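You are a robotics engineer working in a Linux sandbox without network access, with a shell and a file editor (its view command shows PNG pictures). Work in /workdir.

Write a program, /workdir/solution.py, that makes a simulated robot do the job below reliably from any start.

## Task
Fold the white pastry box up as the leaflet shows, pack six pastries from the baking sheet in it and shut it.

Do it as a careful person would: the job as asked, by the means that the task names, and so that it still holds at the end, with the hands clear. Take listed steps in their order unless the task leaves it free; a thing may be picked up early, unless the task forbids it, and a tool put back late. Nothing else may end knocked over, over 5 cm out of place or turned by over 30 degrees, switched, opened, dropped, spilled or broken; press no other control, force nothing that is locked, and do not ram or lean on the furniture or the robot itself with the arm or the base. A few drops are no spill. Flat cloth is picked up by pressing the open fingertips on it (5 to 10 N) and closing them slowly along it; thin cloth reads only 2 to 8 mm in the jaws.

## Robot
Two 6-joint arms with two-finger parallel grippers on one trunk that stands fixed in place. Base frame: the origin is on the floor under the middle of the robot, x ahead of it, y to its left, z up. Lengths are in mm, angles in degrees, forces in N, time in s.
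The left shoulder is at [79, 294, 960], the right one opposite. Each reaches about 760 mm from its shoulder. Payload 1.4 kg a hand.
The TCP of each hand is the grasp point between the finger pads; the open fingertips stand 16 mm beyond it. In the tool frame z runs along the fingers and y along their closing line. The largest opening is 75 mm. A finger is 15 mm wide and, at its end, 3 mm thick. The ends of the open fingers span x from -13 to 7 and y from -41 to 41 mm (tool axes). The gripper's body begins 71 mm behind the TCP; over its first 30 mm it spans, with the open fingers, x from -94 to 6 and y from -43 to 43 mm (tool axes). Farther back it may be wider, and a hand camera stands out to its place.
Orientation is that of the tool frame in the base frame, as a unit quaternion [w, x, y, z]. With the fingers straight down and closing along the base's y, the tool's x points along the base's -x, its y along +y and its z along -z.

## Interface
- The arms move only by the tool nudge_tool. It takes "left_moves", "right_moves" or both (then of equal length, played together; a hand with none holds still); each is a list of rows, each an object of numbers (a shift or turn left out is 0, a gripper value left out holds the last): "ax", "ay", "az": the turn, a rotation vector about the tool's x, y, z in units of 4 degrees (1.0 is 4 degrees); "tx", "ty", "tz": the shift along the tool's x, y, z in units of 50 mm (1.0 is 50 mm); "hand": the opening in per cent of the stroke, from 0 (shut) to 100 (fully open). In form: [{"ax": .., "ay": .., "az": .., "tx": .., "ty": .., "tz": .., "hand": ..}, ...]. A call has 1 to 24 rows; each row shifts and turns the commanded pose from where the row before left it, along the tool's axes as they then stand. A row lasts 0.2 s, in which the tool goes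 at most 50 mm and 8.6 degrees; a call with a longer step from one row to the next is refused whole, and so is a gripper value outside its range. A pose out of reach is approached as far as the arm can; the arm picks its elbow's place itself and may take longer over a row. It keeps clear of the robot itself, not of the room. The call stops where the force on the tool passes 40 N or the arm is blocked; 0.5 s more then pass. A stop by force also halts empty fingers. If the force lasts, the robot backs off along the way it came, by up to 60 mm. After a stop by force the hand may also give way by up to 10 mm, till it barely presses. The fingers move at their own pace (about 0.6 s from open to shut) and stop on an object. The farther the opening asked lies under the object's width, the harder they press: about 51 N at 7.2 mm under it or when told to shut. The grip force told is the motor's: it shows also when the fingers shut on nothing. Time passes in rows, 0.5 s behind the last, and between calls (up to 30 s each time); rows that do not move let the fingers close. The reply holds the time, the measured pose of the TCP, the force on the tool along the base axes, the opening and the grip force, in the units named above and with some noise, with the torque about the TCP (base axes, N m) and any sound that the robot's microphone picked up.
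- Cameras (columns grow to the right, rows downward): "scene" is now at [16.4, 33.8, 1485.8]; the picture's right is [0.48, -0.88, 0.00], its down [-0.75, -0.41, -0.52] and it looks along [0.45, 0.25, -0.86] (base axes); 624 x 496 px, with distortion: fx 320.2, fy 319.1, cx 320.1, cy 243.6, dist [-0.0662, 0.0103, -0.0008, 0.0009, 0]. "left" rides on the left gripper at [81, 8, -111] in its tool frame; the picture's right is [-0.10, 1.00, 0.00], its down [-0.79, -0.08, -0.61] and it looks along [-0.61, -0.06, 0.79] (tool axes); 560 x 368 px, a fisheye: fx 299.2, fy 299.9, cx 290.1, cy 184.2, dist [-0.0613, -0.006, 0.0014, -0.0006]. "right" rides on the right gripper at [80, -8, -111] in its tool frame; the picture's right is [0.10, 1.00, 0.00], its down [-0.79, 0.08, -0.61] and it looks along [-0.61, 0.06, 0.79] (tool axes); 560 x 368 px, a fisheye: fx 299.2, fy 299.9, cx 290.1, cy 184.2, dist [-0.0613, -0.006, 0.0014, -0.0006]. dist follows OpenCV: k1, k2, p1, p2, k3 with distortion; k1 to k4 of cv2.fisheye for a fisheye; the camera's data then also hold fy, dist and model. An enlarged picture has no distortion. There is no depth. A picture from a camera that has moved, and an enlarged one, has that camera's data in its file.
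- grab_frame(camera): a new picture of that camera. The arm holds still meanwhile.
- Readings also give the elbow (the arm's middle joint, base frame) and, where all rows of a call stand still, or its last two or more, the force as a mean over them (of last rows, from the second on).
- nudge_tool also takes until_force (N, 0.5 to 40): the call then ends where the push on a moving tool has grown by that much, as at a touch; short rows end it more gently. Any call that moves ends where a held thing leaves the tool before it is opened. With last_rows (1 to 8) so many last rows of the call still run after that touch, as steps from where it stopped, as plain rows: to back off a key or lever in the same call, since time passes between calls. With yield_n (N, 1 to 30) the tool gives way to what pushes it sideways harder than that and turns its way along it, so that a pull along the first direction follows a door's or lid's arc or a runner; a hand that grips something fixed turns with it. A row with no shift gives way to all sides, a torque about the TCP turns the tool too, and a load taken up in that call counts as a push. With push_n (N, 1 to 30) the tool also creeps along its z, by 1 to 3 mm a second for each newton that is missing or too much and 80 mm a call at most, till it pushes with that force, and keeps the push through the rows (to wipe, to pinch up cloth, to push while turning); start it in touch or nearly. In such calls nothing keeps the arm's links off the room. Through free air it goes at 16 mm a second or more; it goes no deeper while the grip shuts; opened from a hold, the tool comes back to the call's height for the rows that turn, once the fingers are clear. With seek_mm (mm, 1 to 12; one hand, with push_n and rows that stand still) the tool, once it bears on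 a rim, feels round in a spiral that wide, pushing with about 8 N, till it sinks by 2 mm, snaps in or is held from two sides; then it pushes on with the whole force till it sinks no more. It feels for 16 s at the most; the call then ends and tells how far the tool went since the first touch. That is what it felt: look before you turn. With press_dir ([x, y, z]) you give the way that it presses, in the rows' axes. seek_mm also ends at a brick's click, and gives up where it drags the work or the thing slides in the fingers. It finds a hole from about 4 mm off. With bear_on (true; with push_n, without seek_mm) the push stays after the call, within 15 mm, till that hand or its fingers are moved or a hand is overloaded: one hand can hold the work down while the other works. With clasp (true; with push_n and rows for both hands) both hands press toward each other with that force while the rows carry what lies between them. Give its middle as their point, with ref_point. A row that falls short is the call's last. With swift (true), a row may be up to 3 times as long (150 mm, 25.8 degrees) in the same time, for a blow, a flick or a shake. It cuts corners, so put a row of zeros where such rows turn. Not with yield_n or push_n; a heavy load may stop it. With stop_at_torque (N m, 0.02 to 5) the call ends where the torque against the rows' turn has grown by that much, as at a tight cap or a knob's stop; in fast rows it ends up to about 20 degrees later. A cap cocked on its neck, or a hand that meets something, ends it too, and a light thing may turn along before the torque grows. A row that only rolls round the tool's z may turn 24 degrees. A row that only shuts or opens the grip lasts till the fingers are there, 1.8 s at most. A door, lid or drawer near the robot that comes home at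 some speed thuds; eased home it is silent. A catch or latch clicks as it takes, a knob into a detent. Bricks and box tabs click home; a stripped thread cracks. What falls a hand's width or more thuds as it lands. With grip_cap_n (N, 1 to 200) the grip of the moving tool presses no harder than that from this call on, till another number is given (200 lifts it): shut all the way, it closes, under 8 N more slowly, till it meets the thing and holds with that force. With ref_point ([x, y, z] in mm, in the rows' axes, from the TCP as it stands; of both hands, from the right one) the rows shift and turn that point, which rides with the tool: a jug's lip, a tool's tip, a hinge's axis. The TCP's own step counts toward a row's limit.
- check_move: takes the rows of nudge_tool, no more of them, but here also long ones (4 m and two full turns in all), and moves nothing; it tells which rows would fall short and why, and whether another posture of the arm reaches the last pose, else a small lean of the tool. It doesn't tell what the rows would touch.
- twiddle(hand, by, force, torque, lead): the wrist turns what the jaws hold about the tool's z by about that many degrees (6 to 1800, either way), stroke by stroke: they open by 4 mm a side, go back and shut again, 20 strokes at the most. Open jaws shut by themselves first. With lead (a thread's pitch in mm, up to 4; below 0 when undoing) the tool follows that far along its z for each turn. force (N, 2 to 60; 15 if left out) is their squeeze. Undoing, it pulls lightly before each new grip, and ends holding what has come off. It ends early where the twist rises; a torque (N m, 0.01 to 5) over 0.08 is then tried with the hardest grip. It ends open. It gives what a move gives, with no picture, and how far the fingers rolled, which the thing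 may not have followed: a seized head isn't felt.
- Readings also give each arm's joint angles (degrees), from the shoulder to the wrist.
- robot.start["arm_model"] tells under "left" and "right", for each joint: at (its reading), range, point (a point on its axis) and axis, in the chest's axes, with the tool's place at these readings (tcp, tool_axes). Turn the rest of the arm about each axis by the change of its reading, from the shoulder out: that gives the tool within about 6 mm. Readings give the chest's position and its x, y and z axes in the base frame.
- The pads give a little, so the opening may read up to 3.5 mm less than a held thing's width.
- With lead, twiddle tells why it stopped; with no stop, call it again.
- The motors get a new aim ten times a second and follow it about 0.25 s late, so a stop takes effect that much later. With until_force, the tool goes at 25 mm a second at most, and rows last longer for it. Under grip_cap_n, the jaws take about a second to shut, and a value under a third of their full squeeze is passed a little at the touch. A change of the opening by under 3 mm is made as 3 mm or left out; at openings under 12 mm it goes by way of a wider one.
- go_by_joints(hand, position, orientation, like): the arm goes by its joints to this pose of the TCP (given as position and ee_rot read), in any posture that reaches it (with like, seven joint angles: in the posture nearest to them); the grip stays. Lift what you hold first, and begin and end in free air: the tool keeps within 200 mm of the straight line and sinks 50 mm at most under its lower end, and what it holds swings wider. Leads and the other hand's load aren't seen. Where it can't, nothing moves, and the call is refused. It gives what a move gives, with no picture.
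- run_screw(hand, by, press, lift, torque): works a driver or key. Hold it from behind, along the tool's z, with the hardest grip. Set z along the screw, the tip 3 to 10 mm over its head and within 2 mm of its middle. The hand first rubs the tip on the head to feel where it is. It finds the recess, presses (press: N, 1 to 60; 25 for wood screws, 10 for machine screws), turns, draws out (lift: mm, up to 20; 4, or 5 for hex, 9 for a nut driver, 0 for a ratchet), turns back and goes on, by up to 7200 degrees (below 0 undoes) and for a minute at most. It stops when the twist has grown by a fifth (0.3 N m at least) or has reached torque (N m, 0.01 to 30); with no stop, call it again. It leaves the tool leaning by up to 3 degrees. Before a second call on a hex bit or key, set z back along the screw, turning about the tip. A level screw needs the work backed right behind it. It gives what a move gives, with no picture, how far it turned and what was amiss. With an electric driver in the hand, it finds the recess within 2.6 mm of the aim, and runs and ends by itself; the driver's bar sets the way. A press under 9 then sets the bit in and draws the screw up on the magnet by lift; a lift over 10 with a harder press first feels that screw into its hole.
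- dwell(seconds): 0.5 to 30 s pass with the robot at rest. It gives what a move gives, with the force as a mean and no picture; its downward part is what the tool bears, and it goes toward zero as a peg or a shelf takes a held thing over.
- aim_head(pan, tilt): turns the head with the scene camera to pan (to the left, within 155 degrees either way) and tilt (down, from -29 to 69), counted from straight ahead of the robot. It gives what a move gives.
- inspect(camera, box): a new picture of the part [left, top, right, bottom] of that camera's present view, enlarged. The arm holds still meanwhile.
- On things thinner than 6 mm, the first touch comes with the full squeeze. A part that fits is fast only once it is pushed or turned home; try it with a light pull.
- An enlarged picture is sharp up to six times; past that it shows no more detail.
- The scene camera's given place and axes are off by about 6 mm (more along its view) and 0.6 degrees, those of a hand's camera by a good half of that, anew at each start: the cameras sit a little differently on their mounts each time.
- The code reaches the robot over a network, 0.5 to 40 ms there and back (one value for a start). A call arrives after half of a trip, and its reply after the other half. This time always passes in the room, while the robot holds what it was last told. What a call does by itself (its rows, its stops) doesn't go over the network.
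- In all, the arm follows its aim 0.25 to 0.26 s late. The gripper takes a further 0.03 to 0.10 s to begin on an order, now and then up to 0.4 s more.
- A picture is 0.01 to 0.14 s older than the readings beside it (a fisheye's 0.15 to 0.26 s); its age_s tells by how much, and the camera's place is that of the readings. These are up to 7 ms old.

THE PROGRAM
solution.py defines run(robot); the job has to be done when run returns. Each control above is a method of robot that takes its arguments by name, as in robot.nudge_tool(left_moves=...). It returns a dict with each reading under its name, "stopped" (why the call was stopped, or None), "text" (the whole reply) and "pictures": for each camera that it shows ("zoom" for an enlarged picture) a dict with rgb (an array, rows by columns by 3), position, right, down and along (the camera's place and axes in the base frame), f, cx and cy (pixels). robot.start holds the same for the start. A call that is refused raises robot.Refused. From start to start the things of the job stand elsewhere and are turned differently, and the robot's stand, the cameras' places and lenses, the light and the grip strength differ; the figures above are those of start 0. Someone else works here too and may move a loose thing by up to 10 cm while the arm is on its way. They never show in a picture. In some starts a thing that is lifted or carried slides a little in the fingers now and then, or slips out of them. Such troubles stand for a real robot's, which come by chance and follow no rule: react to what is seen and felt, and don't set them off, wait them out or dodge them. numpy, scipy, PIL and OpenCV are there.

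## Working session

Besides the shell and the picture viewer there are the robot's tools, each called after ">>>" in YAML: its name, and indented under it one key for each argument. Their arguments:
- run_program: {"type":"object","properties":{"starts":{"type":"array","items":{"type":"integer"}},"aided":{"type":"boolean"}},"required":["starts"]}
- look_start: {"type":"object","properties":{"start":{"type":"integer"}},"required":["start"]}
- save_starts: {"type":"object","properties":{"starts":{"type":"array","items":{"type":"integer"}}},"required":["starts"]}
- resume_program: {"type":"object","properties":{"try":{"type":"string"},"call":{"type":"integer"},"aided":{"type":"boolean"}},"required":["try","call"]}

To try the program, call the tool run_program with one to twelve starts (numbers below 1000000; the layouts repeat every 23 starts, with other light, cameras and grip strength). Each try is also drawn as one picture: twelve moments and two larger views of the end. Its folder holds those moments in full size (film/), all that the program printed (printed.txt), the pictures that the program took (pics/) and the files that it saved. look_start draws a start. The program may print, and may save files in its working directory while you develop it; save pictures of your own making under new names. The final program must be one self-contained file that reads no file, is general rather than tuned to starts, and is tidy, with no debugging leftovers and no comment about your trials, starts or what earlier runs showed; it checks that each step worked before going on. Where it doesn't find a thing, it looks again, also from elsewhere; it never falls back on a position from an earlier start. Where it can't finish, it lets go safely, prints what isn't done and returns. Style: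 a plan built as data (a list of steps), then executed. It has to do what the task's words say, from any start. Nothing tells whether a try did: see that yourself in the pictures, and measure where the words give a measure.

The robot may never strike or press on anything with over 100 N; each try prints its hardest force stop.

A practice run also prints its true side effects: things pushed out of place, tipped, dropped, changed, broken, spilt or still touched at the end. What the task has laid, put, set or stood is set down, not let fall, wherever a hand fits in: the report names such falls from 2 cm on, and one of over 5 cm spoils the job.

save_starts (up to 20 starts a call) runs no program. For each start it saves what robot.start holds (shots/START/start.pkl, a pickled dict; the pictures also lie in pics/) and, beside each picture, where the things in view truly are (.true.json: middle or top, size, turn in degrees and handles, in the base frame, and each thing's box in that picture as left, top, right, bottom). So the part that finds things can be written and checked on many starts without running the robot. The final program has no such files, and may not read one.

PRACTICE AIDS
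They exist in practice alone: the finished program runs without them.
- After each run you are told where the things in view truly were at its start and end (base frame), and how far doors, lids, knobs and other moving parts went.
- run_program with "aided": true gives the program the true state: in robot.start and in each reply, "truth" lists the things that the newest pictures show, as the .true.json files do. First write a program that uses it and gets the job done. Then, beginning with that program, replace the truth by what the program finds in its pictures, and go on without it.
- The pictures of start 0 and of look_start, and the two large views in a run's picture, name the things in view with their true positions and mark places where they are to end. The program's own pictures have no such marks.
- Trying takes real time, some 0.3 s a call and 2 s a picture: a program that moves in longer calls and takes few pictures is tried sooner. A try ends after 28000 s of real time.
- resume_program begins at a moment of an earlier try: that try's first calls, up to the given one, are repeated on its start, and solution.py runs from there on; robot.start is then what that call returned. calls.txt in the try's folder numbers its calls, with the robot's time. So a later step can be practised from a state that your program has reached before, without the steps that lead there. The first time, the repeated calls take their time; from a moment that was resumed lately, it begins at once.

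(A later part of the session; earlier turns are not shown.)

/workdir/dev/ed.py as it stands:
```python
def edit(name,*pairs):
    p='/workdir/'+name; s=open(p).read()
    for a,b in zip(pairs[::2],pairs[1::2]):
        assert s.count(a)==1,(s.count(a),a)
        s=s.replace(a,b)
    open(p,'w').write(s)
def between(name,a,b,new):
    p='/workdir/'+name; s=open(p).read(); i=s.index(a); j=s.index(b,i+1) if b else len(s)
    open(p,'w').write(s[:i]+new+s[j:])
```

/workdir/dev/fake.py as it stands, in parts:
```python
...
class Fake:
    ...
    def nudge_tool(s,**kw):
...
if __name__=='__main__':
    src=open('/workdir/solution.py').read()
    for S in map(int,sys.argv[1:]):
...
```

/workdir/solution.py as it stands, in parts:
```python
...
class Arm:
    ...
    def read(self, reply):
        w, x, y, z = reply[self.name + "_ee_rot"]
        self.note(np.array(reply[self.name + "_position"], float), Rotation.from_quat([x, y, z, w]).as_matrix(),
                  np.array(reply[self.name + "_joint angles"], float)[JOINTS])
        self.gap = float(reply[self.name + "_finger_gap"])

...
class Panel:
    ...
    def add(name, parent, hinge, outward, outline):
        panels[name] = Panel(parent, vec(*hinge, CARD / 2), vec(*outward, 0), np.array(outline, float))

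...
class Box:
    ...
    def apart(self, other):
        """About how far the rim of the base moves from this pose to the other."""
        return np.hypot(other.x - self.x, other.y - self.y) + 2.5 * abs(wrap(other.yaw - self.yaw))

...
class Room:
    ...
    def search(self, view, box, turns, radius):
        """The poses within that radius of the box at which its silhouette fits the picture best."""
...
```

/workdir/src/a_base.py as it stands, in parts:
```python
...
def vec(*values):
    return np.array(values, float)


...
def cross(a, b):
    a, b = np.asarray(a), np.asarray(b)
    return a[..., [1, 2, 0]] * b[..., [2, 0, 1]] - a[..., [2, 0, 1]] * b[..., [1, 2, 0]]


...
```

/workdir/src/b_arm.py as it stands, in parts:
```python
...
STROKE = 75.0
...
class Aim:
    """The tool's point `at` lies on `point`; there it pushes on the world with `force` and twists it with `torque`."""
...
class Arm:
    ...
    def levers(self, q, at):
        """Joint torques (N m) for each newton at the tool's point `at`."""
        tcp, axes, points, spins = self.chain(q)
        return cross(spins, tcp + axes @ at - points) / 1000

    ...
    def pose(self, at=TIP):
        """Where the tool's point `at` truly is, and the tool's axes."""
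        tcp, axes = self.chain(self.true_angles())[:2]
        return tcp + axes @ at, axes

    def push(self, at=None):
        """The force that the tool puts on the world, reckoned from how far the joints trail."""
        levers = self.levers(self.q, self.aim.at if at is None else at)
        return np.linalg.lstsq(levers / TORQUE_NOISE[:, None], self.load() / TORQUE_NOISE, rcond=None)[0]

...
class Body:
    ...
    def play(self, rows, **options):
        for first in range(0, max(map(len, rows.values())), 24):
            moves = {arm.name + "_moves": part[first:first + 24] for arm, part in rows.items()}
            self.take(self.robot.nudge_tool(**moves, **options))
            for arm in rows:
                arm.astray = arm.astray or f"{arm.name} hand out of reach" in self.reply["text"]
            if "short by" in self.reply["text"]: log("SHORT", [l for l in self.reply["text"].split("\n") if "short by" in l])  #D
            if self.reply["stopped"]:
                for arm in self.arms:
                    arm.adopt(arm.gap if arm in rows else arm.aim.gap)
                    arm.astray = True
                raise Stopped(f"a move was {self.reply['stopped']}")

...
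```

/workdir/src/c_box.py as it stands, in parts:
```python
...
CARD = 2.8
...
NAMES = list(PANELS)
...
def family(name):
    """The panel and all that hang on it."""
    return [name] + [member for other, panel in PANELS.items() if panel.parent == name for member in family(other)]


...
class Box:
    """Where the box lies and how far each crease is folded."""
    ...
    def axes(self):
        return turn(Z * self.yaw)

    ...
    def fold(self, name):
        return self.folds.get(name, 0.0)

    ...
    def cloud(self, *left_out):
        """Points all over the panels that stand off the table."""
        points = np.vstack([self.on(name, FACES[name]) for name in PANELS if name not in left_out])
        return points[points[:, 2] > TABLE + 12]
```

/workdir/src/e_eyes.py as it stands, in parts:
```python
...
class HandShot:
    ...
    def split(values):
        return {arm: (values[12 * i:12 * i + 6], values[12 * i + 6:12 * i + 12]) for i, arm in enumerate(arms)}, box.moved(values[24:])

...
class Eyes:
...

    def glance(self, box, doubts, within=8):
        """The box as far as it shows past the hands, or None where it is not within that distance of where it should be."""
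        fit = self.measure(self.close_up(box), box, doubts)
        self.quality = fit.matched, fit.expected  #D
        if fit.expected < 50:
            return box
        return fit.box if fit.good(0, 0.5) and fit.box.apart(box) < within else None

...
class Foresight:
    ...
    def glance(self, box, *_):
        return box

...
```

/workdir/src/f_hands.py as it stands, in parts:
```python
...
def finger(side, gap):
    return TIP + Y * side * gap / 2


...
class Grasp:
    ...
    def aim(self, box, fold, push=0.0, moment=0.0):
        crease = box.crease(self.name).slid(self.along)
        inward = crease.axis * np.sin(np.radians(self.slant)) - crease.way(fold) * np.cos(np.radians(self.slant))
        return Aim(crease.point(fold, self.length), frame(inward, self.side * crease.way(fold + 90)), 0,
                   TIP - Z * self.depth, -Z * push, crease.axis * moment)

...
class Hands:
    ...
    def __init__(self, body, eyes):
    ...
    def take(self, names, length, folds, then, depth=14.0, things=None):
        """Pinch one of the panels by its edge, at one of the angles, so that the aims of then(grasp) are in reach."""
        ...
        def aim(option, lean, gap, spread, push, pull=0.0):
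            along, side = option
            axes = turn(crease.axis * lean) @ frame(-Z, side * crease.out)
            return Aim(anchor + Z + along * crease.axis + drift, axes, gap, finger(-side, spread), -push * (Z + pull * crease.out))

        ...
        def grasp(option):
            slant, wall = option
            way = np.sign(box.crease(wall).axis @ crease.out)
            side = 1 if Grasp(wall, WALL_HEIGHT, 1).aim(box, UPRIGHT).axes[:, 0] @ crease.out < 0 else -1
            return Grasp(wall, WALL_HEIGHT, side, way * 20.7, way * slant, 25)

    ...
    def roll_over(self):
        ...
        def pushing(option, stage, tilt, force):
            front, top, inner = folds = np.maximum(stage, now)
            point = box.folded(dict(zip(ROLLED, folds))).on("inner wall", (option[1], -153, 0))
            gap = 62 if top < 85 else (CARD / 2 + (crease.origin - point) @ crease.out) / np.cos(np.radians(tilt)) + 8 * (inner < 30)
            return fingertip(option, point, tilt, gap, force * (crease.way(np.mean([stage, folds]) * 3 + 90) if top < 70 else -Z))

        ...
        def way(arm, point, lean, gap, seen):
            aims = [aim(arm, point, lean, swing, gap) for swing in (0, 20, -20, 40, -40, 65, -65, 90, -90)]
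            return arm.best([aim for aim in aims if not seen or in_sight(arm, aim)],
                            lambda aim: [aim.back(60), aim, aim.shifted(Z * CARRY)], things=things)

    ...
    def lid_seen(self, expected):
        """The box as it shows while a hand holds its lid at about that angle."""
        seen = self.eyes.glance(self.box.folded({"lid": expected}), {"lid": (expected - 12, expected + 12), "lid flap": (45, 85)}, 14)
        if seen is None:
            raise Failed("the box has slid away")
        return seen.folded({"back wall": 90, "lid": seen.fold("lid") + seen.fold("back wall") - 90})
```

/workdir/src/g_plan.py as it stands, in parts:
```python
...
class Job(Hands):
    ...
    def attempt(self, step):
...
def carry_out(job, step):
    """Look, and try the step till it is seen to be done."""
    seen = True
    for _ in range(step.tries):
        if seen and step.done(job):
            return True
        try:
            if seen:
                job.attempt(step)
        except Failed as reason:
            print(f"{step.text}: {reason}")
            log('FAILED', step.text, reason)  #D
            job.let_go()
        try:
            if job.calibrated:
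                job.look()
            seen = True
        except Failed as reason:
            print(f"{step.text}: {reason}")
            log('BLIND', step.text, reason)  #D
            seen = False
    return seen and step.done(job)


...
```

```bash
cd /workdir; sed -n 215,372p src/d_see.py; sed -n 262,296p src/f_hands.py; python3 -m pyflakes --version; python3 -m flake8 --version; python3 -m pylint --version
```

```text
        for _, pose in sorted(found, key=lambda item: -item[0]):
            if all(pose.apart(other) > 35 for other in poses):
                poses.append(pose)
        return poses


# ---------------------------------------------------------------- fitting the box's edges to a picture

def card_map(view):
    """An image in which the white card is high, and the table and the card's brown cut faces are low."""
    tint, _, light = colours(view)
    return tint + 0.3 * light


class Edges:
    """The edges of the box at which a camera sees white card give way to the table or to a cut face."""

    def __init__(self, view, box, room, names=NAMES):
        axes, shifts = box.placements()
        eyes = np.einsum("pji,pj->pi", axes, view.place - shifts)

        def nearest_card(points, skip):
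            """The share of the way to each point at which its ray meets the first panel."""
            rays = np.einsum("pji,nj->npi", axes, points - view.place)
            share = (CARD / 2 - eyes[:, 2]) / (rays[..., 2] + 1e-9)
            hits = np.dstack([eyes[:, :2] + share[..., None] * rays[..., :2], np.ones(share.shape)])
            met = (np.einsum("npi,pki->npk", hits, BOUNDS).max(-1) < 0) & (np.arange(len(axes)) != skip)
            return np.where(met, share, np.inf).min(1)

        chosen = np.isin(EDGE_PANEL, [NAMES.index(name) for name in names if not (name in FRONT_EARS and box.rolled())])
        panel, normal, cut = EDGE_PANEL[chosen], EDGE_NORMAL[chosen], EDGE_CUT[chosen]
        face = np.sign(eyes[panel, 2:] - CARD / 2) * Z
        local = EDGE_POINT[chosen] + (Z + face) * CARD / 2
        sight = unit(eyes[panel] - local)
        width = CARD * np.maximum((sight * normal).sum(1), 0)
        brown = cut & (width > 1.1)
        side = unit(cross(cross(Z, normal), sight))
        side *= np.sign((side * (normal - face * brown[:, None])).sum(1, keepdims=True))
        local = np.where(cut[:, None], local, EDGE_POINT[chosen] + (Z + side / 2) * CARD / 2)
        self.panel, self.local = panel, local
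        points, beyond = self.place(axes, shifts), self.place(axes, shifts, side * (width[:, None] + 3))
        distance = np.linalg.norm(points - view.place, axis=1)
        visible = (nearest_card(points, panel[:, None]) - 1) * distance > -0.7
        backed = np.isfinite(nearest_card(beyond, -1))
        framed = ~backed & room.bare(view.onto(beyond, TABLE)) & (np.abs(sight[:, 2]) > 0.08)
        near, far = visible & (brown | framed), visible & brown & backed
        self.panel = np.r_[panel[near], panel[far]]
        self.local = np.vstack([local[near], (local - face * CARD)[far]])
        tangent = cross(Z, np.vstack([normal[near], normal[far]]))
        self.pixels = view.pixels(self.place(axes, shifts))
        along = view.pixels(self.place(axes, shifts, tangent)) - self.pixels
        outward = view.pixels(self.place(axes, shifts, np.vstack([side[near], -side[far]]))) - self.pixels
        across = unit(np.stack([-along[:, 1], along[:, 0]], -1) + 1e-9)
        self.across = across * np.sign((outward * across).sum(1, keepdims=True))
        keep = sample(view.hidden, np.vstack([self.pixels, vec(0, 0)])[None], 1)[0, :-1] == 0
        self.panel, self.local, self.pixels, self.across = (part[keep] for part in (self.panel, self.local, self.pixels, self.across))

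    def place(self, axes, shifts, offset=0.0):
        return np.einsum("nij,nj->ni", axes[self.panel], self.local + offset) + shifts[self.panel]

    def evidence(self, image):
        """Positive for each point that lies on a step of the image, negative for each that does not."""
        if not len(self.panel):
            return np.zeros(0)
        inner, outer = sample(image, np.stack([self.pixels - 1.5 * self.across, self.pixels + 1.5 * self.across]))
        return np.clip((inner - outer) / 0.25, 0, 1) - 0.35

    def steps(self, image, hidden, reach):
        """How far along its normal each point's step lies, and whether there is one."""
        offsets = np.arange(-reach - 1, reach + 1.01, 0.5)
        line = self.pixels[:, None] + offsets[None, :, None] * self.across[:, None]
        beside = np.stack([-self.across[:, 1], self.across[:, 0]], -1)[:, None]
        profile = sum(sample(image, line + k * beside) for k in (-1.5, 0, 1.5)) / 3
        drop = np.minimum(profile[:, :-4] - profile[:, 4:], 0.6) * (sample(hidden, line, 1)[:, 2:-2] == 0)
        offsets, index = offsets[2:-2], np.arange(len(line))
        best = np.clip(np.argmax(drop * np.exp(-0.5 * (offsets / reach) ** 2), 1), 1, len(offsets) - 2)
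        before, peak, after = drop[index, best - 1], drop[index, best], drop[index, best + 1]
        fraction = np.clip((before - after) / (2 * np.minimum(before - 2 * peak + after, -1e-6)), -1, 1)
        return offsets[best] + 0.5 * fraction, peak > 0.09


@dataclass
class Fit:
    view: View
    box: Box
    information: np.ndarray
    matched: int
    expected: int

    def good(self, least=60, share=0.65):
        return self.matched >= max(least, share * self.expected)

    def merit(self):
        return self.matched - 0.5 * self.expected


def fit_edges(room, place, spread, reaches, names=NAMES):
    """Fit values with that spread about 0, where place(values) gives the view and the box that they stand for."""
    values, prior = np.zeros(len(spread)), np.asarray(spread, float) ** -2
    image = card_map(place(values)[0])
    for reach in reaches:
        view, box = place(values)
        edges = Edges(view, box, room, names)
        if len(edges.panel) < 10:
            return Fit(view, box, np.diag(prior), 0, 0)

        def outward(trial):
            seen, shape = place(trial)
            return ((seen.pixels(edges.place(*shape.placements())) - edges.pixels) * edges.across).sum(1)

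        offsets, found = edges.steps(image, view.hidden, reach)
        slopes = np.stack([outward(values + 0.01 * e) / 0.01 for e in np.eye(len(values))], 1)[found]
        offsets, change = offsets[found], np.zeros(len(values))
        for scale in reach / vec(2, 4, 6, 8):
            weights = (1 + ((offsets - slopes @ change) / max(scale, 0.6)) ** 2) ** -1.5 / max(scale, 0.7) ** 2 / 3
            information = slopes.T @ (slopes * weights[:, None]) + np.diag(prior)
            change = np.linalg.solve(information, slopes.T @ (weights * offsets) - values * prior)
        values = values + change
    return Fit(*place(values), information, int((np.abs(offsets - slopes @ change) < 1.3).sum()), len(found))


def fit_view(room, view, box, spread):
    """Where the camera must be for the box to show as it does."""
    return fit_edges(room, lambda values: (view.moved(values), box), spread, (28, 20, 14, 9, 5, 3, 2, 2))


def fit_box(room, view, box, loose, reaches, names=NAMES):
    """The pose of the box, and the folds that `loose` gives a spread for."""
    def place(values):
        return view, box.moved(values).folded({name: box.fold(name) + change for name, change in zip(loose, values[3:])})
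    return fit_edges(room, place, [12, 12, 4, *loose.values()], reaches, names)


def scan_pose(room, view, box, names):
    """The pose near the box's at which the edges of these panels fit the picture best."""
    image, steps = cv2.GaussianBlur(card_map(view), (0, 0), 1.2), np.arange(-45, 46, 2.5)
    shifts, found = np.array(list(product(steps, steps, [0]))), [(0, box)]
    for angle in range(-12, 13, 2):
        pose = box.moved((0, 0, angle))
        edges = Edges(view, pose, room, names)
        if len(edges.panel) > 20:
            pixels = view.pixels(edges.place(*pose.placements()) + shifts[:, None])
            inner, outer = (sample(image, pixels + side * edges.across) for side in (-2.5, 2.5))
            fit = np.clip((inner - outer) / 0.2, 0, 1).mean(1)
            found.append((fit.max(), pose.moved(shifts[fit.argmax()])))
    return max(found, key=lambda item: item[0])[1]


def scan_fold(room, view, box, name, low, high):
    """The angle between those at which the panel's edges fit the picture best; in doubt, the one expected."""
    image, names = card_map(view), family(name)
    crease = box.crease(name)
    length = max(np.linalg.norm(cross(box.on(member, FACES[member]) - crease.origin, crease.axis), axis=1).max() for member in names)
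    angles = np.arange(max(low, -30 if "ear" in name else -3), high, 80 / length)
    scores = [Edges(view, box.folded({name: angle}), room, names).evidence(image).sum() for angle in angles]
    return angles[np.argmax(scores - 0.04 * np.abs(angles - box.fold(name)))]
        else:
            raise OutOfReach(f"the left hand cannot bend the {name}")
        self.doubt(name, 15, 115)
        for ear in ears:
            self.doubt(ear, -30, 15)
        self.swing(grasp, 115, 4)
        self.swing(grasp, most, 7)
        log('    bent', to, most, self.left.miss(), turn_of(self.left.pose()[1] @ self.left.aim.axes.T))  #D
        self.body.wait(10 + min(2 * (to - most), 20))
        self.swing(grasp, rest + 2, 2)
        self.expect(dict.fromkeys(ears, -10))
        self.release(grasp.aim(self.box, rest + 2))

    def bend_ear(self, name, to):
        """Pinch an ear from above and roll the hand about its crease, while the other hand holds the blank."""
        arm, angle, rest = self.left, max(self.box.fold(name), self.box.fold(name) / 4), self.kept * to + 3
        upright = self.box.folded({PANELS[name].parent: UPRIGHT})
        spot = (143 if "right" in name else -143, 104 if "back" in name else -105, CARD / 2)

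        def aim(side, fold, gap=0):
            box = upright.folded({name: fold})
            return Aim(box.on(name, spot), frame(-Z, side * box.crease(name).way(fold + 90)), gap, TIP - vec(7, 0, 11))

        def roll(side, first, last):
            return [aim(side, fold) for fold in arc(first, last, 14)]

        side = arm.best([1, -1], lambda way: [aim(way, angle).back(35)] + roll(way, angle, to)[::2] + [aim(way, to)])
        entry = replace(aim(side, angle, 26), point=self.box.on(name, spot))
        path = arm.swing_to(entry.back(35), self.body.things) + roll(side, angle, to)
        self.hold(self.right, [(u, v) for v in (-140, -155) for u in (0, -45, 45, -80, 80)], path)
        self.body.travel({arm: entry.back(35)})
        self.doubt(name, self.box.fold(name) - 10, 120)
        self.doubt(PANELS[name].parent, 62, 100)
        self.pinch(entry, aim(side, angle))
        self.body.go(arm, *roll(side, angle, to), pace=20)
python3.13: No module named pyflakes
python3.13: No module named flake8
python3.13: No module named pylint
```

```bash
cd /workdir; cat > /tmp/e.py <<'E'
exec(open('/workdir/dev/ed.py').read())
edit('src/e_eyes.py',"def glance(self, box, doubts, within=8):","def glance(self, box, doubts, reach=8):",
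"or None where it is not within that distance of where it should be.","or None where it is not within reach of where it should be.",
"fit.box.apart(box) < within else None","fit.box.apart(box) < reach else None")
E
python3 /tmp/e.py; cat > dev/lint.py <<'E'
import ast,re,sys,collections
src=open('/workdir/solution.py').read(); t=ast.parse(src)
loads=collections.Counter()
for n in ast.walk(t):
    if isinstance(n,ast.Name) and isinstance(n.ctx,ast.Load): loads[n.id]+=1
    if isinstance(n,ast.Attribute) and isinstance(n.ctx,ast.Load): loads[n.attr]+=1
import builtins
defined=set(dir(builtins))
for n in ast.walk(t):
    if isinstance(n,(ast.Import,ast.ImportFrom)):
        for a in n.names:
            k=a.asname or a.name; defined.add(k)
            if not loads[k]: print('unused import',k)
    if isinstance(n,(ast.FunctionDef,ast.ClassDef)):
        defined.add(n.name)
        if not loads[n.name] and not n.name.startswith('__') and n.name!='run': print('unused def',n.name,n.lineno)
    if isinstance(n,ast.Attribute) and isinstance(n.ctx,ast.Store) and not loads[n.attr]: print('unused attr',n.attr,n.lineno)
    if isinstance(n,ast.Name) and isinstance(n.ctx,ast.Store): defined.add(n.id)
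    if isinstance(n,ast.arg): defined.add(n.arg)
    if isinstance(n,ast.ExceptHandler) and n.name: defined.add(n.name)
for n in ast.walk(t):
    if isinstance(n,ast.Name) and n.id not in defined: print('undefined',n.id,n.lineno)
for n in t.body:
    if isinstance(n,ast.Assign):
        for m in ast.walk(n):
            if isinstance(m,ast.Name) and isinstance(m.ctx,ast.Store) and not loads[m.id]: print('unused const',m.id)
for f in ast.walk(t):
    if isinstance(f,ast.FunctionDef):
        L={n.id for n in ast.walk(f) if isinstance(n,ast.Name) and isinstance(n.ctx,ast.Load)}
        for n in ast.walk(f):
            if isinstance(n,ast.Name) and isinstance(n.ctx,ast.Store) and n.id not in L and n.id!='_': print('unused local',f.name,n.id,n.lineno)
        for a in f.args.args:
            if a.arg not in L and a.arg not in('self','cls'): print('unused arg',f.name,a.arg,f.lineno)
# parameters with defaults that no call sets
calls=collections.defaultdict(list)
for n in ast.walk(t):
    if isinstance(n,ast.Call): calls[n.func.attr if isinstance(n.func,ast.Attribute) else getattr(n.func,'id','')].append(n)
for f in ast.walk(t):
    if isinstance(f,ast.FunctionDef):
        args=[a.arg for a in f.args.args if a.arg not in('self','cls')]
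        for a in args[len(args)-len(f.args.defaults):] if f.args.defaults else []:
            i=args.index(a)
            if not any(len(c.args)>i or any(isinstance(x,ast.Starred) for x in c.args) or any(k.arg in(a,None) for k in c.keywords) for c in calls[f.name]): print('default never set',f.name,a,f.lineno)
for i,l in enumerate(src.split('\n'),1):
    if len(l)>140: print('long',i,len(l))
    if re.search(r'\blog\(|\bG\.|spy|truth|#D',l): print('dev',i,l)
print(len(src.split('\n')),'lines')
E
dev/mk final; python3 dev/lint.py
```

```text
built
unused arg travel rest 564
unused arg play rows 569
unused arg wait seconds 572
unused arg grips arm 575
unused arg grips least 575
unused arg grips most 575
unused arg pastry_near arm 1466
unused arg hidden_pastry known 1469
unused local roll_over front 1807
unused local pushing front 1807
default never set blank_edges step 655
default never set half_planes count 667
default never set face_points step 687
default never set push at 257
default never set __init__ names 1023
default never set drag_toward force 1633
default never set lever force 1672
default never set tip_up push 1765
long 344 146
dev 877     red, green, blue = np.moveaxis(np.log(cv2.GaussianBlur(view.rgb.astype(np.float32), (0, 0), 0.7) + 8), -1, 0)
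long 1722 144
long 2054 146
long 2090 146
long 2260 146
2303 lines
```

```bash
cd /workdir; for n in 344 1722 2054 2090 2260; do sed -n ${n}p solution.py; done; grep -n "Edges(" src/*.py; grep -n "\.push(" solution.py
```

```text
        postures = [start + (end - start) * share + np.sin(np.pi * share) ** 0.6 * vec(0, *bow, 0, 0, 0) for share in np.arange(1, count) / count]
                                  lambda grasp: [grasp.aim(self.box, most, 8), grasp.aim(self.box, rest)], things=self.box.cloud(*family(name)))
            return Aim(point, axes, STROKE, finger(-1, STROKE) + X * 5, weight - push * hinge.way(lid), cross(STROKE * axes[:, 1] / 1000, weight))
                lower = (hinge.origin - right.pose(finger(1, STROKE) + X * 5)[0]) @ hinge.way(self.lid_seen(stage[0]).fold("lid") + 90) - CARD / 2
        Step("fold the back wall and the lid up", stands("back wall", 12), Job.tip_up, ("back wall", 48, 1), Box(420, 270, -7), turns=(0, -6, 6)),
src/d_see.py:317:        edges = Edges(view, box, room, names)
src/d_see.py:354:        edges = Edges(view, pose, room, names)
src/d_see.py:369:    scores = [Edges(view, box.folded({name: angle}), room, names).evidence(image).sum() for angle in angles]
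1832:                gain = np.clip(0.5 * gain + 0.5 * (arm.push() @ unit(aim.force)) / np.linalg.norm(aim.force), 0.8, 1.8)
```

```bash
cd /workdir; cat > /tmp/e.py <<'E'
exec(open('/workdir/dev/ed.py').read())
edit('src/b_arm.py',
"""        postures = [start + (end - start) * share + np.sin(np.pi * share) ** 0.6 * vec(0, *bow, 0, 0, 0) for share in np.arange(1, count) / count]
""","""        postures = [start + (end - start) * share + np.sin(np.pi * share) ** 0.6 * vec(0, *bow, 0, 0, 0)
                    for share in np.arange(1, count) / count]
""",
"def push(self, at=None):","def push(self):",
"self.levers(self.q, self.aim.at if at is None else at)","self.levers(self.q, self.aim.at)",
"""            self.take(self.robot.nudge_tool(**moves, **options))
""","""            try:
                self.take(self.robot.nudge_tool(**moves, **options))
            except self.robot.Refused as reason:
                self.reply = {"text": "", "stopped": f"refused: {reason}"}
""")
edit('src/d_see.py',"def __init__(self, view, box, room, names=NAMES):","def __init__(self, view, box, room, names):")
edit('src/f_hands.py',
"""lambda grasp: [grasp.aim(self.box, most, 8), grasp.aim(self.box, rest)], things=self.box.cloud(*family(name)))
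""","""lambda grasp: [grasp.aim(self.box, most, 8), grasp.aim(self.box, rest)],
                                  things=self.box.cloud(*family(name)))
""",
"""            return Aim(point, axes, STROKE, finger(-1, STROKE) + X * 5, weight - push * hinge.way(lid), cross(STROKE * axes[:, 1] / 1000, weight))
""","""            return Aim(point, axes, STROKE, finger(-1, STROKE) + X * 5, weight - push * hinge.way(lid),
                       cross(STROKE * axes[:, 1] / 1000, weight))
""",
"""                lower = (hinge.origin - right.pose(finger(1, STROKE) + X * 5)[0]) @ hinge.way(self.lid_seen(stage[0]).fold("lid") + 90) - CARD / 2
                lower = np.clip(lower, -4, 7)
""","""                rear, under = right.pose(finger(1, STROKE) + X * 5)[0], hinge.way(self.lid_seen(stage[0]).fold("lid") + 90)
                lower = np.clip((hinge.origin - rear) @ under - CARD / 2, -4, 7)
""",
"front, top, inner = folds = np.maximum(stage, now)","_, top, inner = folds = np.maximum(stage, now)",
"""max(self.box.fold(name), self.box.fold(name) / 4), self.kept * to + 3""","""max(self.box.fold(name), self.box.fold(name) / 4), self.kept * to + 3""")
edit('src/g_plan.py',
"""("back wall", 48, 1), Box(420, 270, -7), turns=(0, -6, 6)),""","""("back wall", 48, 1), Box(420, 270, -7),
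             turns=(0, -6, 6)),""",
'''    seen = True
    for _ in range(step.tries):''','''    seen, troubles = True, (Failed, job.body.robot.Refused, ValueError, IndexError, cv2.error)
    for _ in range(step.tries):''',
"""                job.attempt(step)
        except Failed as reason:""","""                job.attempt(step)
        except troubles as reason:""",
"""            seen = True
        except Failed as reason:""","""            seen = True
        except troubles as reason:""")
E
python3 /tmp/e.py; sed -n '/def play/,/def move/p' src/b_arm.py; dev/mk 'G.help=False; G.most=1500; G.spy=False'; OMP_NUM_THREADS=1 python3 dev/fake.py 13 2>&1 | tail -3; dev/mk final; python3 dev/lint.py | grep -v "unused arg"
```

```text
    def play(self, rows, **options):
        for first in range(0, max(map(len, rows.values())), 24):
            moves = {arm.name + "_moves": part[first:first + 24] for arm, part in rows.items()}
            try:
                self.take(self.robot.nudge_tool(**moves, **options))
            except self.robot.Refused as reason:
                self.reply = {"text": "", "stopped": f"refused: {reason}"}
            for arm in rows:
                arm.astray = arm.astray or f"{arm.name} hand out of reach" in self.reply["text"]
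            if "short by" in self.reply["text"]: log("SHORT", [l for l in self.reply["text"].split("\n") if "short by" in l])  #D
            if self.reply["stopped"]:
                for arm in self.arms:
                    arm.adopt(arm.gap if arm in rows else arm.aim.gap)
                    arm.astray = True
                raise Stopped(f"a move was {self.reply['stopped']}")

    def move(self, paths, pace=35.0, rest=0, **options):
    def play(self, rows, **_):
        pass

    def wait(self, seconds):
        pass

    def grips(self, arm, least, most):
        return True
built
  File "<string>", line 2089, in tuck
  File "<string>", line 2161, in lid_seen
TypeError: <lambda>() takes 3 positional arguments but 4 were given
built
default never set blank_edges step 659
default never set half_planes count 671
default never set face_points step 691
default never set drag_toward force 1637
default never set lever force 1676
default never set tip_up push 1770
dev 881     red, green, blue = np.moveaxis(np.log(cv2.GaussianBlur(view.rgb.astype(np.float32), (0, 0), 0.7) + 8), -1, 0)
2310 lines
```

```bash
cd /workdir; sed -i 's/self.reply = {"text": "", "stopped": f"refused: {reason}"}/self.reply = {**self.reply, "text": "", "stopped": f"refused: {reason}"}/' src/b_arm.py; grep -n "glance" dev/fake.py; sed -i -E 's/(glance *= *lambda [a-z_]+,[a-z_]+,[a-z_]+)/\1,*a/' dev/fake.py; grep -n "glance" dev/fake.py; dev/mk 'G.help=False; G.most=1500; G.spy=False'; for s in 13 14 15 16; do OMP_NUM_THREADS=1 python3 dev/fake.py $s 2>&1 | tail -1 & done; wait; dev/mk final; cp solution.py old/final1.py
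```

```text
94:        Eyes.glance=lambda s,b,d:b; Eyes.pastry_near=lambda s,a,p:p; Eyes.pastries=lambda s,b:P+[G.job.box.at(p) for p in inside]
94:        Eyes.glance=lambda s,b,d,*a:b; Eyes.pastry_near=lambda s,a,p:p; Eyes.pastries=lambda s,b:P+[G.job.box.at(p) for p in inside]
built
14 pastries 6 DONE 493 calls 1072 s; cpu 68 failed 0 !! 12 carries 11
13 pastries 6 DONE 498 calls 1066 s; cpu 70 failed 0 !! 3 carries 12
15 pastries 6 DONE 512 calls 1098 s; cpu 73 failed 0 !! 0 carries 12
16 pastries 6 DONE 531 calls 1111 s; cpu 85 failed 0 !! 14 carries 15
built
```

>>> run_program:
  starts: [36,37,38,39]

```text
start 36: the program ran to its end; ended at 1327 s after 704 calls; force stops 0; side effects: none; picture: runs/082_start36/film.png
truly, at the start (base frame, mm): white pastry box middle [395.0, 290.0, 741.0], turned -132.0 degrees; pastry middle [517.0, -180.0, 753.0], turned -46.0 degrees; white pastry box inside top [397.0, 289.0, 743.0], turned -132.0 degrees; pastry middle [361.0, -259.0, 753.0], turned -115.0 degrees; pastry middle [439.0, -181.0, 753.0], turned -146.0 degrees; pastry middle [517.0, -258.0, 753.0], turned -139.0 degrees; pastry middle [361.0, -181.0, 753.0], turned 27.0 degrees; pastry middle [439.0, -259.0, 753.0], turned -24.0 degrees; white pastry box right back ear middle [385.0, 134.0, 741.0], turned to 0.0 degrees (shut 90.0, open 0.0); white pastry box right side middle [313.0, 199.0, 741.0], turned to 0.0 degrees (shut 90.0, open 0.0); white pastry box right lid wing middle [463.0, 76.0, 741.0], turned to 0.0 degrees (shut 90.0, open 0.0); white pastry box right front ear middle [238.0, 267.0, 741.0], turned to -0.0 degrees (shut 90.0, open 0.0); white pastry box back wall middle [468.0, 224.0, 741.0], turned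 to -0.0 degrees (shut 90.0, open 0.0); white pastry box lid middle [537.0, 162.0, 741.0], turned to 0.0 degrees (shut 90.0, open 0.0); white pastry box front wall middle [323.0, 356.0, 741.0], turned to -0.0 degrees (shut 90.0, open 0.0); baking sheet middle [439.0, -220.0, 744.0], turned 0.0 degrees
truly, at the end (base frame, mm): white pastry box middle [427.0, 290.0, 741.0], turned 32.0 degrees; pastry middle [457.0, 349.0, 752.0], turned 178.0 degrees; white pastry box inside top [426.0, 291.0, 743.0], turned 32.0 degrees; pastry middle [411.0, 322.0, 752.0], turned -87.0 degrees; pastry middle [358.0, 289.0, 752.0], turned 59.0 degrees; pastry middle [487.0, 303.0, 752.0], turned -34.0 degrees; pastry middle [439.0, 269.0, 752.0], turned 79.0 degrees; white pastry box back wall middle [386.0, 356.0, 763.0], turned to 87.3 degrees (shut 90.0, open 0.0); white pastry box lid middle [423.0, 296.0, 781.0], turned to 95.3 degrees (shut 90.0, open 0.0); white pastry box right lid wing middle [506.0, 344.0, 765.0], turned to 91.9 degrees (shut 90.0, open 0.0); white pastry box left lid wing middle [342.0, 243.0, 765.0], turned to 92.0 degrees (shut 90.0, open 0.0); white pastry box right side middle [513.0, 343.0, 763.0], turned to 89.7 degrees (shut 90.0, open 0.0); white pastry box left side middle [340.0, 237.0, 763.0], turned to 89.7 degrees (shut 90.0, open 0.0); white pastry box wall top middle [465.0, 227.0, 785.0], turned to 82.5 degrees (shut 90.0, open 0.0); white pastry box lid flap middle [461.0, 234.0, 761.0], turned to 82.6 degrees (shut 90.0, open 0.0); white pastry box inner wall middle [463.0, 230.0, 764.0], turned to 97.8 degrees (shut 90.0, open 0.0)
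truly, parts that move: white pastry box right back ear turns from 90 (shut) to 0 (open) degrees: 0 at the start, -35.8 to 151.1 on the way, 89.3 at the end; white pastry box right side turns from 90 (shut) to 0 (open) degrees: 0 at the start, 0 to 150 on the way, 89.7 at the end; white pastry box right lid wing turns from 90 (shut) to 0 (open) degrees: 0 at the start, 0 to 157.3 on the way, 91.9 at the end; white pastry box right front ear turns from 90 (shut) to 0 (open) degrees: -0 at the start, -35.2 to 150.3 on the way, 89.5 at the end; white pastry box back wall turns from 90 (shut) to 0 (open) degrees: -0 at the start, -1 to 90.6 on the way, 87.3 at the end; white pastry box lid turns from 90 (shut) to 0 (open) degrees: 0 at the start, -2.6 to 95.3 on the way, 95.3 at the end; white pastry box front wall turns from 90 (shut) to 0 (open) degrees: -0 at the start, -1.7 to 90.7 on the way, 89.5 at the end; white pastry box inner wall turns from 90 (shut) to 0 (open) degrees: 0 at the start, 0 to 110.6 on the way, 97.8 at the end
shut the lid: the box has slid away
The box is folded, packed and shut.

start 37: the program ran to its end; ended at 1290 s after 692 calls; force stops 0; side effects: none; picture: runs/082_start37/film.png
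truly, at the start (base frame, mm): white pastry box middle [467.0, 156.0, 741.0], turned -84.0 degrees; pastry middle [574.0, -159.0, 753.0], turned -93.0 degrees; white pastry box inside top [469.0, 156.0, 743.0], turned -84.0 degrees; pastry middle [468.0, -189.0, 753.0], turned -143.0 degrees; pastry middle [430.0, -257.0, 753.0], turned 101.0 degrees; pastry middle [506.0, -121.0, 753.0], turned 125.0 degrees; pastry middle [498.0, -295.0, 753.0], turned -166.0 degrees; pastry middle [536.0, -227.0, 753.0], turned 95.0 degrees; white pastry box inner wall middle [320.0, 140.0, 741.0], turned to 0.0 degrees (shut 90.0, open 0.0); white pastry box wall top middle [345.0, 142.0, 741.0], turned to -0.0 degrees (shut 90.0, open 0.0); white pastry box right front ear middle [381.0, 23.0, 741.0], turned to -0.0 degrees (shut 90.0, open 0.0); white pastry box front wall middle [369.0, 145.0, 741.0], turned to -0.0 degrees (shut 90.0, open 0.0); white pastry box right side middle [480.0, 33.0, 741.0], turned to 0.0 degrees (shut 90.0, open 0.0); white pastry box left front ear middle [354.0, 267.0, 741.0], turned to -0.0 degrees (shut 90.0, open 0.0); white pastry box left side middle [454.0, 278.0, 741.0], turned to 0.0 degrees (shut 90.0, open 0.0); white pastry box right back ear middle [577.0, 44.0, 741.0], turned to 0.0 degrees (shut 90.0, open 0.0)
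truly, at the end (base frame, mm): white pastry box middle [440.0, 231.0, 741.0], turned 26.0 degrees; white pastry box inside top [440.0, 232.0, 743.0], turned 26.0 degrees; pastry middle [418.0, 260.0, 752.0], turned -66.0 degrees; pastry middle [374.0, 240.0, 752.0], turned -34.0 degrees; pastry middle [504.0, 240.0, 752.0], turned 167.0 degrees; pastry middle [450.0, 211.0, 752.0], turned -161.0 degrees; pastry middle [400.0, 180.0, 752.0], turned -134.0 degrees; white pastry box back wall middle [406.0, 301.0, 763.0], turned to 87.2 degrees (shut 90.0, open 0.0); white pastry box lid middle [437.0, 237.0, 781.0], turned to 95.4 degrees (shut 90.0, open 0.0); white pastry box left lid wing middle [351.0, 193.0, 765.0], turned to 91.8 degrees (shut 90.0, open 0.0); white pastry box right lid wing middle [525.0, 278.0, 765.0], turned to 91.5 degrees (shut 90.0, open 0.0); white pastry box left side middle [349.0, 186.0, 763.0], turned to 89.7 degrees (shut 90.0, open 0.0); white pastry box right side middle [532.0, 275.0, 763.0], turned to 89.7 degrees (shut 90.0, open 0.0); baking sheet middle [502.0, -208.0, 744.0], turned -119.0 degrees; white pastry box wall top middle [472.0, 165.0, 785.0], turned to 83.8 degrees (shut 90.0, open 0.0); white pastry box lid flap middle [469.0, 172.0, 761.0], turned to 84.2 degrees (shut 90.0, open 0.0)
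truly, parts that move: white pastry box inner wall turns from 90 (shut) to 0 (open) degrees: 0 at the start, 0 to 110.6 on the way, 95.2 at the end; white pastry box wall top turns from 90 (shut) to 0 (open) degrees: -0 at the start, -0.1 to 98.6 on the way, 83.8 at the end; white pastry box right front ear turns from 90 (shut) to 0 (open) degrees: -0 at the start, -38.4 to 150.4 on the way, 89.5 at the end; white pastry box front wall turns from 90 (shut) to 0 (open) degrees: -0 at the start, -2 to 90.9 on the way, 89.3 at the end; white pastry box right side turns from 90 (shut) to 0 (open) degrees: 0 at the start, 0 to 150.6 on the way, 89.7 at the end; white pastry box left front ear turns from 90 (shut) to 0 (open) degrees: -0 at the start, -39.2 to 150 on the way, 89.5 at the end; white pastry box left side turns from 90 (shut) to 0 (open) degrees: 0 at the start, 0 to 150.8 on the way, 89.7 at the end; white pastry box right back ear turns from 90 (shut) to 0 (open) degrees: 0 at the start, -39 to 149.2 on the way, 89.4 at the end
pack six pastries: the pastry is no longer there
The box is folded, packed and shut.

start 38: the program ran to its end; ended at 1343 s after 725 calls; force stops 0; side effects: none; picture: runs/082_start38/film.png
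truly, at the start (base frame, mm): white pastry box middle [499.0, 205.0, 741.0], turned -6.0 degrees; pastry middle [410.0, -127.0, 753.0], turned -70.0 degrees; white pastry box inside top [500.0, 206.0, 743.0], turned -6.0 degrees; pastry middle [401.0, -205.0, 753.0], turned 118.0 degrees; pastry middle [323.0, -196.0, 753.0], turned -120.0 degrees; pastry middle [315.0, -274.0, 753.0], turned 124.0 degrees; pastry middle [332.0, -119.0, 753.0], turned 148.0 degrees; pastry middle [392.0, -282.0, 753.0], turned -143.0 degrees; white pastry box left front ear middle [367.0, 117.0, 741.0], turned to -0.0 degrees (shut 90.0, open 0.0); white pastry box left side middle [377.0, 217.0, 741.0], turned to 0.0 degrees (shut 90.0, open 0.0); white pastry box inner wall middle [485.0, 58.0, 741.0], turned to 0.0 degrees (shut 90.0, open 0.0); white pastry box wall top middle [487.0, 82.0, 741.0], turned to -0.0 degrees (shut 90.0, open 0.0); white pastry box front wall middle [490.0, 107.0, 741.0], turned to -0.0 degrees (shut 90.0, open 0.0); white pastry box left back ear middle [387.0, 314.0, 741.0], turned to 0.0 degrees (shut 90.0, open 0.0); baking sheet middle [362.0, -200.0, 744.0], turned -96.0 degrees; white pastry box back wall middle [509.0, 302.0, 741.0], turned to -0.0 degrees (shut 90.0, open 0.0)
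truly, at the end (base frame, mm): white pastry box middle [411.0, 244.0, 741.0], turned 30.0 degrees; pastry middle [445.0, 299.0, 752.0], turned -63.0 degrees; white pastry box inside top [410.0, 245.0, 743.0], turned 30.0 degrees; pastry middle [396.0, 277.0, 752.0], turned -23.0 degrees; pastry middle [343.0, 245.0, 752.0], turned -43.0 degrees; pastry middle [473.0, 254.0, 752.0], turned -160.0 degrees; pastry middle [373.0, 191.0, 752.0], turned -73.0 degrees; white pastry box back wall middle [373.0, 311.0, 763.0], turned to 87.2 degrees (shut 90.0, open 0.0); white pastry box lid middle [407.0, 250.0, 781.0], turned to 95.4 degrees (shut 90.0, open 0.0); white pastry box right lid wing middle [492.0, 296.0, 765.0], turned to 91.7 degrees (shut 90.0, open 0.0); white pastry box right side middle [499.0, 294.0, 763.0], turned to 89.7 degrees (shut 90.0, open 0.0); white pastry box left lid wing middle [324.0, 200.0, 765.0], turned to 91.2 degrees (shut 90.0, open 0.0); baking sheet middle [362.0, -201.0, 744.0], turned -96.0 degrees; white pastry box left side middle [323.0, 193.0, 763.0], turned to 89.7 degrees (shut 90.0, open 0.0); white pastry box wall top middle [447.0, 180.0, 785.0], turned to 84.6 degrees (shut 90.0, open 0.0); white pastry box lid flap middle [443.0, 187.0, 761.0], turned to 84.1 degrees (shut 90.0, open 0.0)
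truly, parts that move: white pastry box left front ear turns from 90 (shut) to 0 (open) degrees: -0 at the start, -31.3 to 150.1 on the way, 89.5 at the end; white pastry box left side turns from 90 (shut) to 0 (open) degrees: 0 at the start, 0 to 148.9 on the way, 89.7 at the end; white pastry box inner wall turns from 90 (shut) to 0 (open) degrees: 0 at the start, 0 to 111.7 on the way, 94.5 at the end; white pastry box wall top turns from 90 (shut) to 0 (open) degrees: -0 at the start, -0 to 98.4 on the way, 84.6 at the end; white pastry box front wall turns from 90 (shut) to 0 (open) degrees: -0 at the start, -1.7 to 90.8 on the way, 89.3 at the end; white pastry box left back ear turns from 90 (shut) to 0 (open) degrees: 0 at the start, -32 to 150 on the way, 89.3 at the end; white pastry box back wall turns from 90 (shut) to 0 (open) degrees: -0 at the start, -1.1 to 90.6 on the way, 87.2 at the end; white pastry box left lid wing turns from 90 (shut) to 0 (open) degrees: 0 at the start, 0 to 158.2 on the way, 91.2 at the end
pack six pastries: the pastry is no longer there
The box is folded, packed and shut.

start 39: the program ran to its end; ended at 1561 s after 831 calls; force stops 0; side effects: none; picture: runs/082_start39/film.png
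truly, at the start (base frame, mm): white pastry box middle [399.0, 241.0, 741.0], turned -72.0 degrees; pastry middle [248.0, -170.0, 753.0], turned 80.0 degrees; white pastry box inside top [401.0, 241.0, 743.0], turned -72.0 degrees; pastry middle [357.0, -154.0, 753.0], turned 29.0 degrees; pastry middle [295.0, -107.0, 753.0], turned -93.0 degrees; pastry middle [311.0, -216.0, 753.0], turned -62.0 degrees; pastry middle [404.0, -92.0, 753.0], turned -86.0 degrees; pastry middle [342.0, -45.0, 753.0], turned 7.0 degrees; white pastry box right front ear middle [340.0, 93.0, 741.0], turned to -0.0 degrees (shut 90.0, open 0.0); baking sheet middle [326.0, -131.0, 744.0], turned 53.0 degrees; white pastry box wall top middle [281.0, 204.0, 741.0], turned to -0.0 degrees (shut 90.0, open 0.0); white pastry box front wall middle [305.0, 211.0, 741.0], turned to -0.0 degrees (shut 90.0, open 0.0); white pastry box inner wall middle [258.0, 196.0, 741.0], turned to 0.0 degrees (shut 90.0, open 0.0); white pastry box right side middle [436.0, 123.0, 741.0], turned to 0.0 degrees (shut 90.0, open 0.0); leaflet middle [628.0, -152.0, 873.0], turned -83.0 degrees; white pastry box right back ear middle [529.0, 153.0, 741.0], turned to 0.0 degrees (shut 90.0, open 0.0)
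truly, at the end (base frame, mm): white pastry box middle [419.0, 227.0, 741.0], turned 26.0 degrees; pastry middle [474.0, 229.0, 752.0], turned 101.0 degrees; pastry middle [430.0, 205.0, 752.0], turned 25.0 degrees; pastry middle [376.0, 178.0, 752.0], turned -73.0 degrees; white pastry box back wall middle [385.0, 297.0, 763.0], turned to 86.7 degrees (shut 90.0, open 0.0); white pastry box left back ear middle [317.0, 259.0, 763.0], turned to 89.2 degrees (shut 90.0, open 0.0); white pastry box lid middle [415.0, 234.0, 789.0], turned to 89.3 degrees (shut 90.0, open 0.0); white pastry box right lid wing middle [504.0, 273.0, 773.0], turned to 91.9 degrees (shut 90.0, open 0.0); white pastry box right side middle [510.0, 272.0, 763.0], turned to 89.7 degrees (shut 90.0, open 0.0); white pastry box left lid wing middle [330.0, 188.0, 773.0], turned to 91.1 degrees (shut 90.0, open 0.0); white pastry box left side middle [327.0, 182.0, 763.0], turned to 88.7 degrees (shut 90.0, open 0.0); red t-shirt middle [611.0, 708.0, 778.0], its own corners (two of the hem, then the upper outer ends) [[611.0, 634.0, 741.0], [597.0, 707.0, 741.0], [704.0, 761.0, 741.0], [526.0, 658.0, 741.0]], the middle of its top edge [620.0, 787.0, 747.0], 19% lying open; white pastry box lid flap middle [447.0, 169.0, 777.0], turned to 88.9 degrees (shut 90.0, open 0.0); white pastry box wall top middle [451.0, 161.0, 785.0], turned to 83.2 degrees (shut 90.0, open 0.0); white pastry box inner wall middle [449.0, 164.0, 764.0], turned to 95.8 degrees (shut 90.0, open 0.0); white pastry box front wall middle [452.0, 158.0, 763.0], turned to 89.3 degrees (shut 90.0, open 0.0)
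truly, parts that move: white pastry box right front ear turns from 90 (shut) to 0 (open) degrees: -0 at the start, -37.9 to 150.6 on the way, 89.5 at the end; white pastry box wall top turns from 90 (shut) to 0 (open) degrees: -0 at the start, -0.1 to 98.5 on the way, 83.2 at the end; white pastry box front wall turns from 90 (shut) to 0 (open) degrees: -0 at the start, -2.2 to 90.8 on the way, 89.3 at the end; white pastry box inner wall turns from 90 (shut) to 0 (open) degrees: 0 at the start, 0 to 109.8 on the way, 95.8 at the end; white pastry box right side turns from 90 (shut) to 0 (open) degrees: 0 at the start, 0 to 150.6 on the way, 89.7 at the end; white pastry box right back ear turns from 90 (shut) to 0 (open) degrees: 0 at the start, -38.4 to 145.8 on the way, 89.3 at the end; white pastry box left side turns from 90 (shut) to 0 (open) degrees: 0 at the start, 0 to 149.7 on the way, 88.7 at the end; white pastry box left front ear turns from 90 (shut) to 0 (open) degrees: -0 at the start, -33.5 to 151 on the way, 89.5 at the end
find the flat blank: the right hand has no free way to [ 290. -520.  940.]
prise the right side up: a move was stopped in row 8 (left hand): the held thing left the tool; the commanded pose is now the measured one
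pack six pastries: the pastry is no longer there
shut the lid: the left hand cannot slide the box
shut the lid: the left hand cannot slide the box
shut the lid: the left hand cannot slide the box
shut the lid: the left hand cannot slide the box
Not done: shut the lid
```

```bash
cd /workdir; ls runs/082_start39 runs/082_start39/film; ls runs/082_start39/pics | tail -40; tail -90 runs/082_start39/calls.txt | awk '{printf "%s %s %s; ", $1,$2,$4}'
```

```text
runs/082_start39:
calls.txt
film
film.png
pics
printed.txt
solution.py

runs/082_start39/film:
00_0s.png
01_80s.png
02_201s.png
03_473s.png
04_634s.png
05_851s.png
06_976s.png
07_1087s.png
08_1227s.png
09_1422s.png
10_1546s.png
11_1561s.png
793_zoom.json
793_zoom.png
802_scene.json
802_scene.png
803_zoom.json
803_zoom.png
805_zoom.json
805_zoom.png
814_scene.json
814_scene.png
815_zoom.json
815_zoom.png
817_zoom.json
817_zoom.png
830_zoom.json
830_zoom.png
840_zoom.json
840_zoom.png
861_scene.json
861_scene.png
862_zoom.json
862_zoom.png
863_zoom.json
863_zoom.png
864_scene.json
864_scene.png
865_zoom.json
865_zoom.png
866_scene.json
866_scene.png
867_zoom.json
867_zoom.png
868_scene.json
868_scene.png
869_zoom.json
869_zoom.png
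870_scene.json
870_scene.png
871_zoom.json
871_zoom.png
742 1389.4 grab_frame; 743 1389.5 inspect; 744 1397.0 nudge_tool; 745 1397.0 inspect; 746 1398.1 nudge_tool; 747 1398.1 grab_frame; 748 1399.1 nudge_tool; 749 1400.2 nudge_tool; 750 1401.0 nudge_tool; 751 1404.5 nudge_tool; 752 1405.7 nudge_tool; 753 1407.4 nudge_tool; 754 1407.5 inspect; 755 1410.1 nudge_tool; 756 1410.9 nudge_tool; 757 1411.6 nudge_tool; 758 1413.0 nudge_tool; 759 1414.5 nudge_tool; 760 1415.9 nudge_tool; 761 1421.5 nudge_tool; 762 1422.2 nudge_tool; 763 1422.3 grab_frame; 764 1422.4 inspect; 765 1431.7 nudge_tool; 766 1431.7 inspect; 767 1433.0 nudge_tool; 768 1435.0 nudge_tool; 769 1436.2 nudge_tool; 770 1436.9 nudge_tool; 771 1438.2 nudge_tool; 772 1439.0 nudge_tool; 773 1441.1 nudge_tool; 774 1445.6 nudge_tool; 775 1445.6 grab_frame; 776 1445.7 inspect; 777 1455.1 nudge_tool; 778 1455.1 inspect; 779 1456.8 nudge_tool; 780 1460.3 nudge_tool; 781 1461.3 nudge_tool; 782 1462.6 nudge_tool; 783 1463.7 nudge_tool; 784 1466.0 nudge_tool; 785 1467.6 nudge_tool; 786 1469.1 nudge_tool; 787 1471.1 nudge_tool; 788 1472.4 nudge_tool; 789 1473.8 nudge_tool; 790 1475.1 nudge_tool; 791 1475.1 inspect; 792 1477.2 nudge_tool; 793 1478.8 nudge_tool; 794 1479.9 nudge_tool; 795 1480.9 nudge_tool; 796 1482.0 nudge_tool; 797 1483.3 nudge_tool; 798 1486.5 nudge_tool; 799 1488.5 nudge_tool; 800 1490.2 nudge_tool; 801 1490.3 inspect; 802 1491.5 nudge_tool; 803 1492.7 nudge_tool; 804 1495.0 nudge_tool; 805 1497.8 nudge_tool; 806 1499.1 nudge_tool; 807 1500.1 nudge_tool; 808 1501.1 nudge_tool; 809 1502.5 nudge_tool; 810 1503.9 nudge_tool; 811 1504.9 nudge_tool; 812 1506.0 nudge_tool; 813 1507.0 nudge_tool; 814 1517.5 dwell; 815 1518.4 nudge_tool; 816 1520.4 nudge_tool; 817 1521.5 nudge_tool; 818 1522.3 nudge_tool; 819 1528.2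 nudge_tool; 820 1530.2 nudge_tool; 821 1530.2 grab_frame; 822 1530.3 inspect; 823 1541.4 inspect; 824 1546.5 grab_frame; 825 1546.6 inspect; 826 1551.0 grab_frame; 827 1551.1 inspect; 828 1555.7 grab_frame; 829 1555.7 inspect; 830 1560.7 grab_frame; 831 1560.7 inspect; 
```

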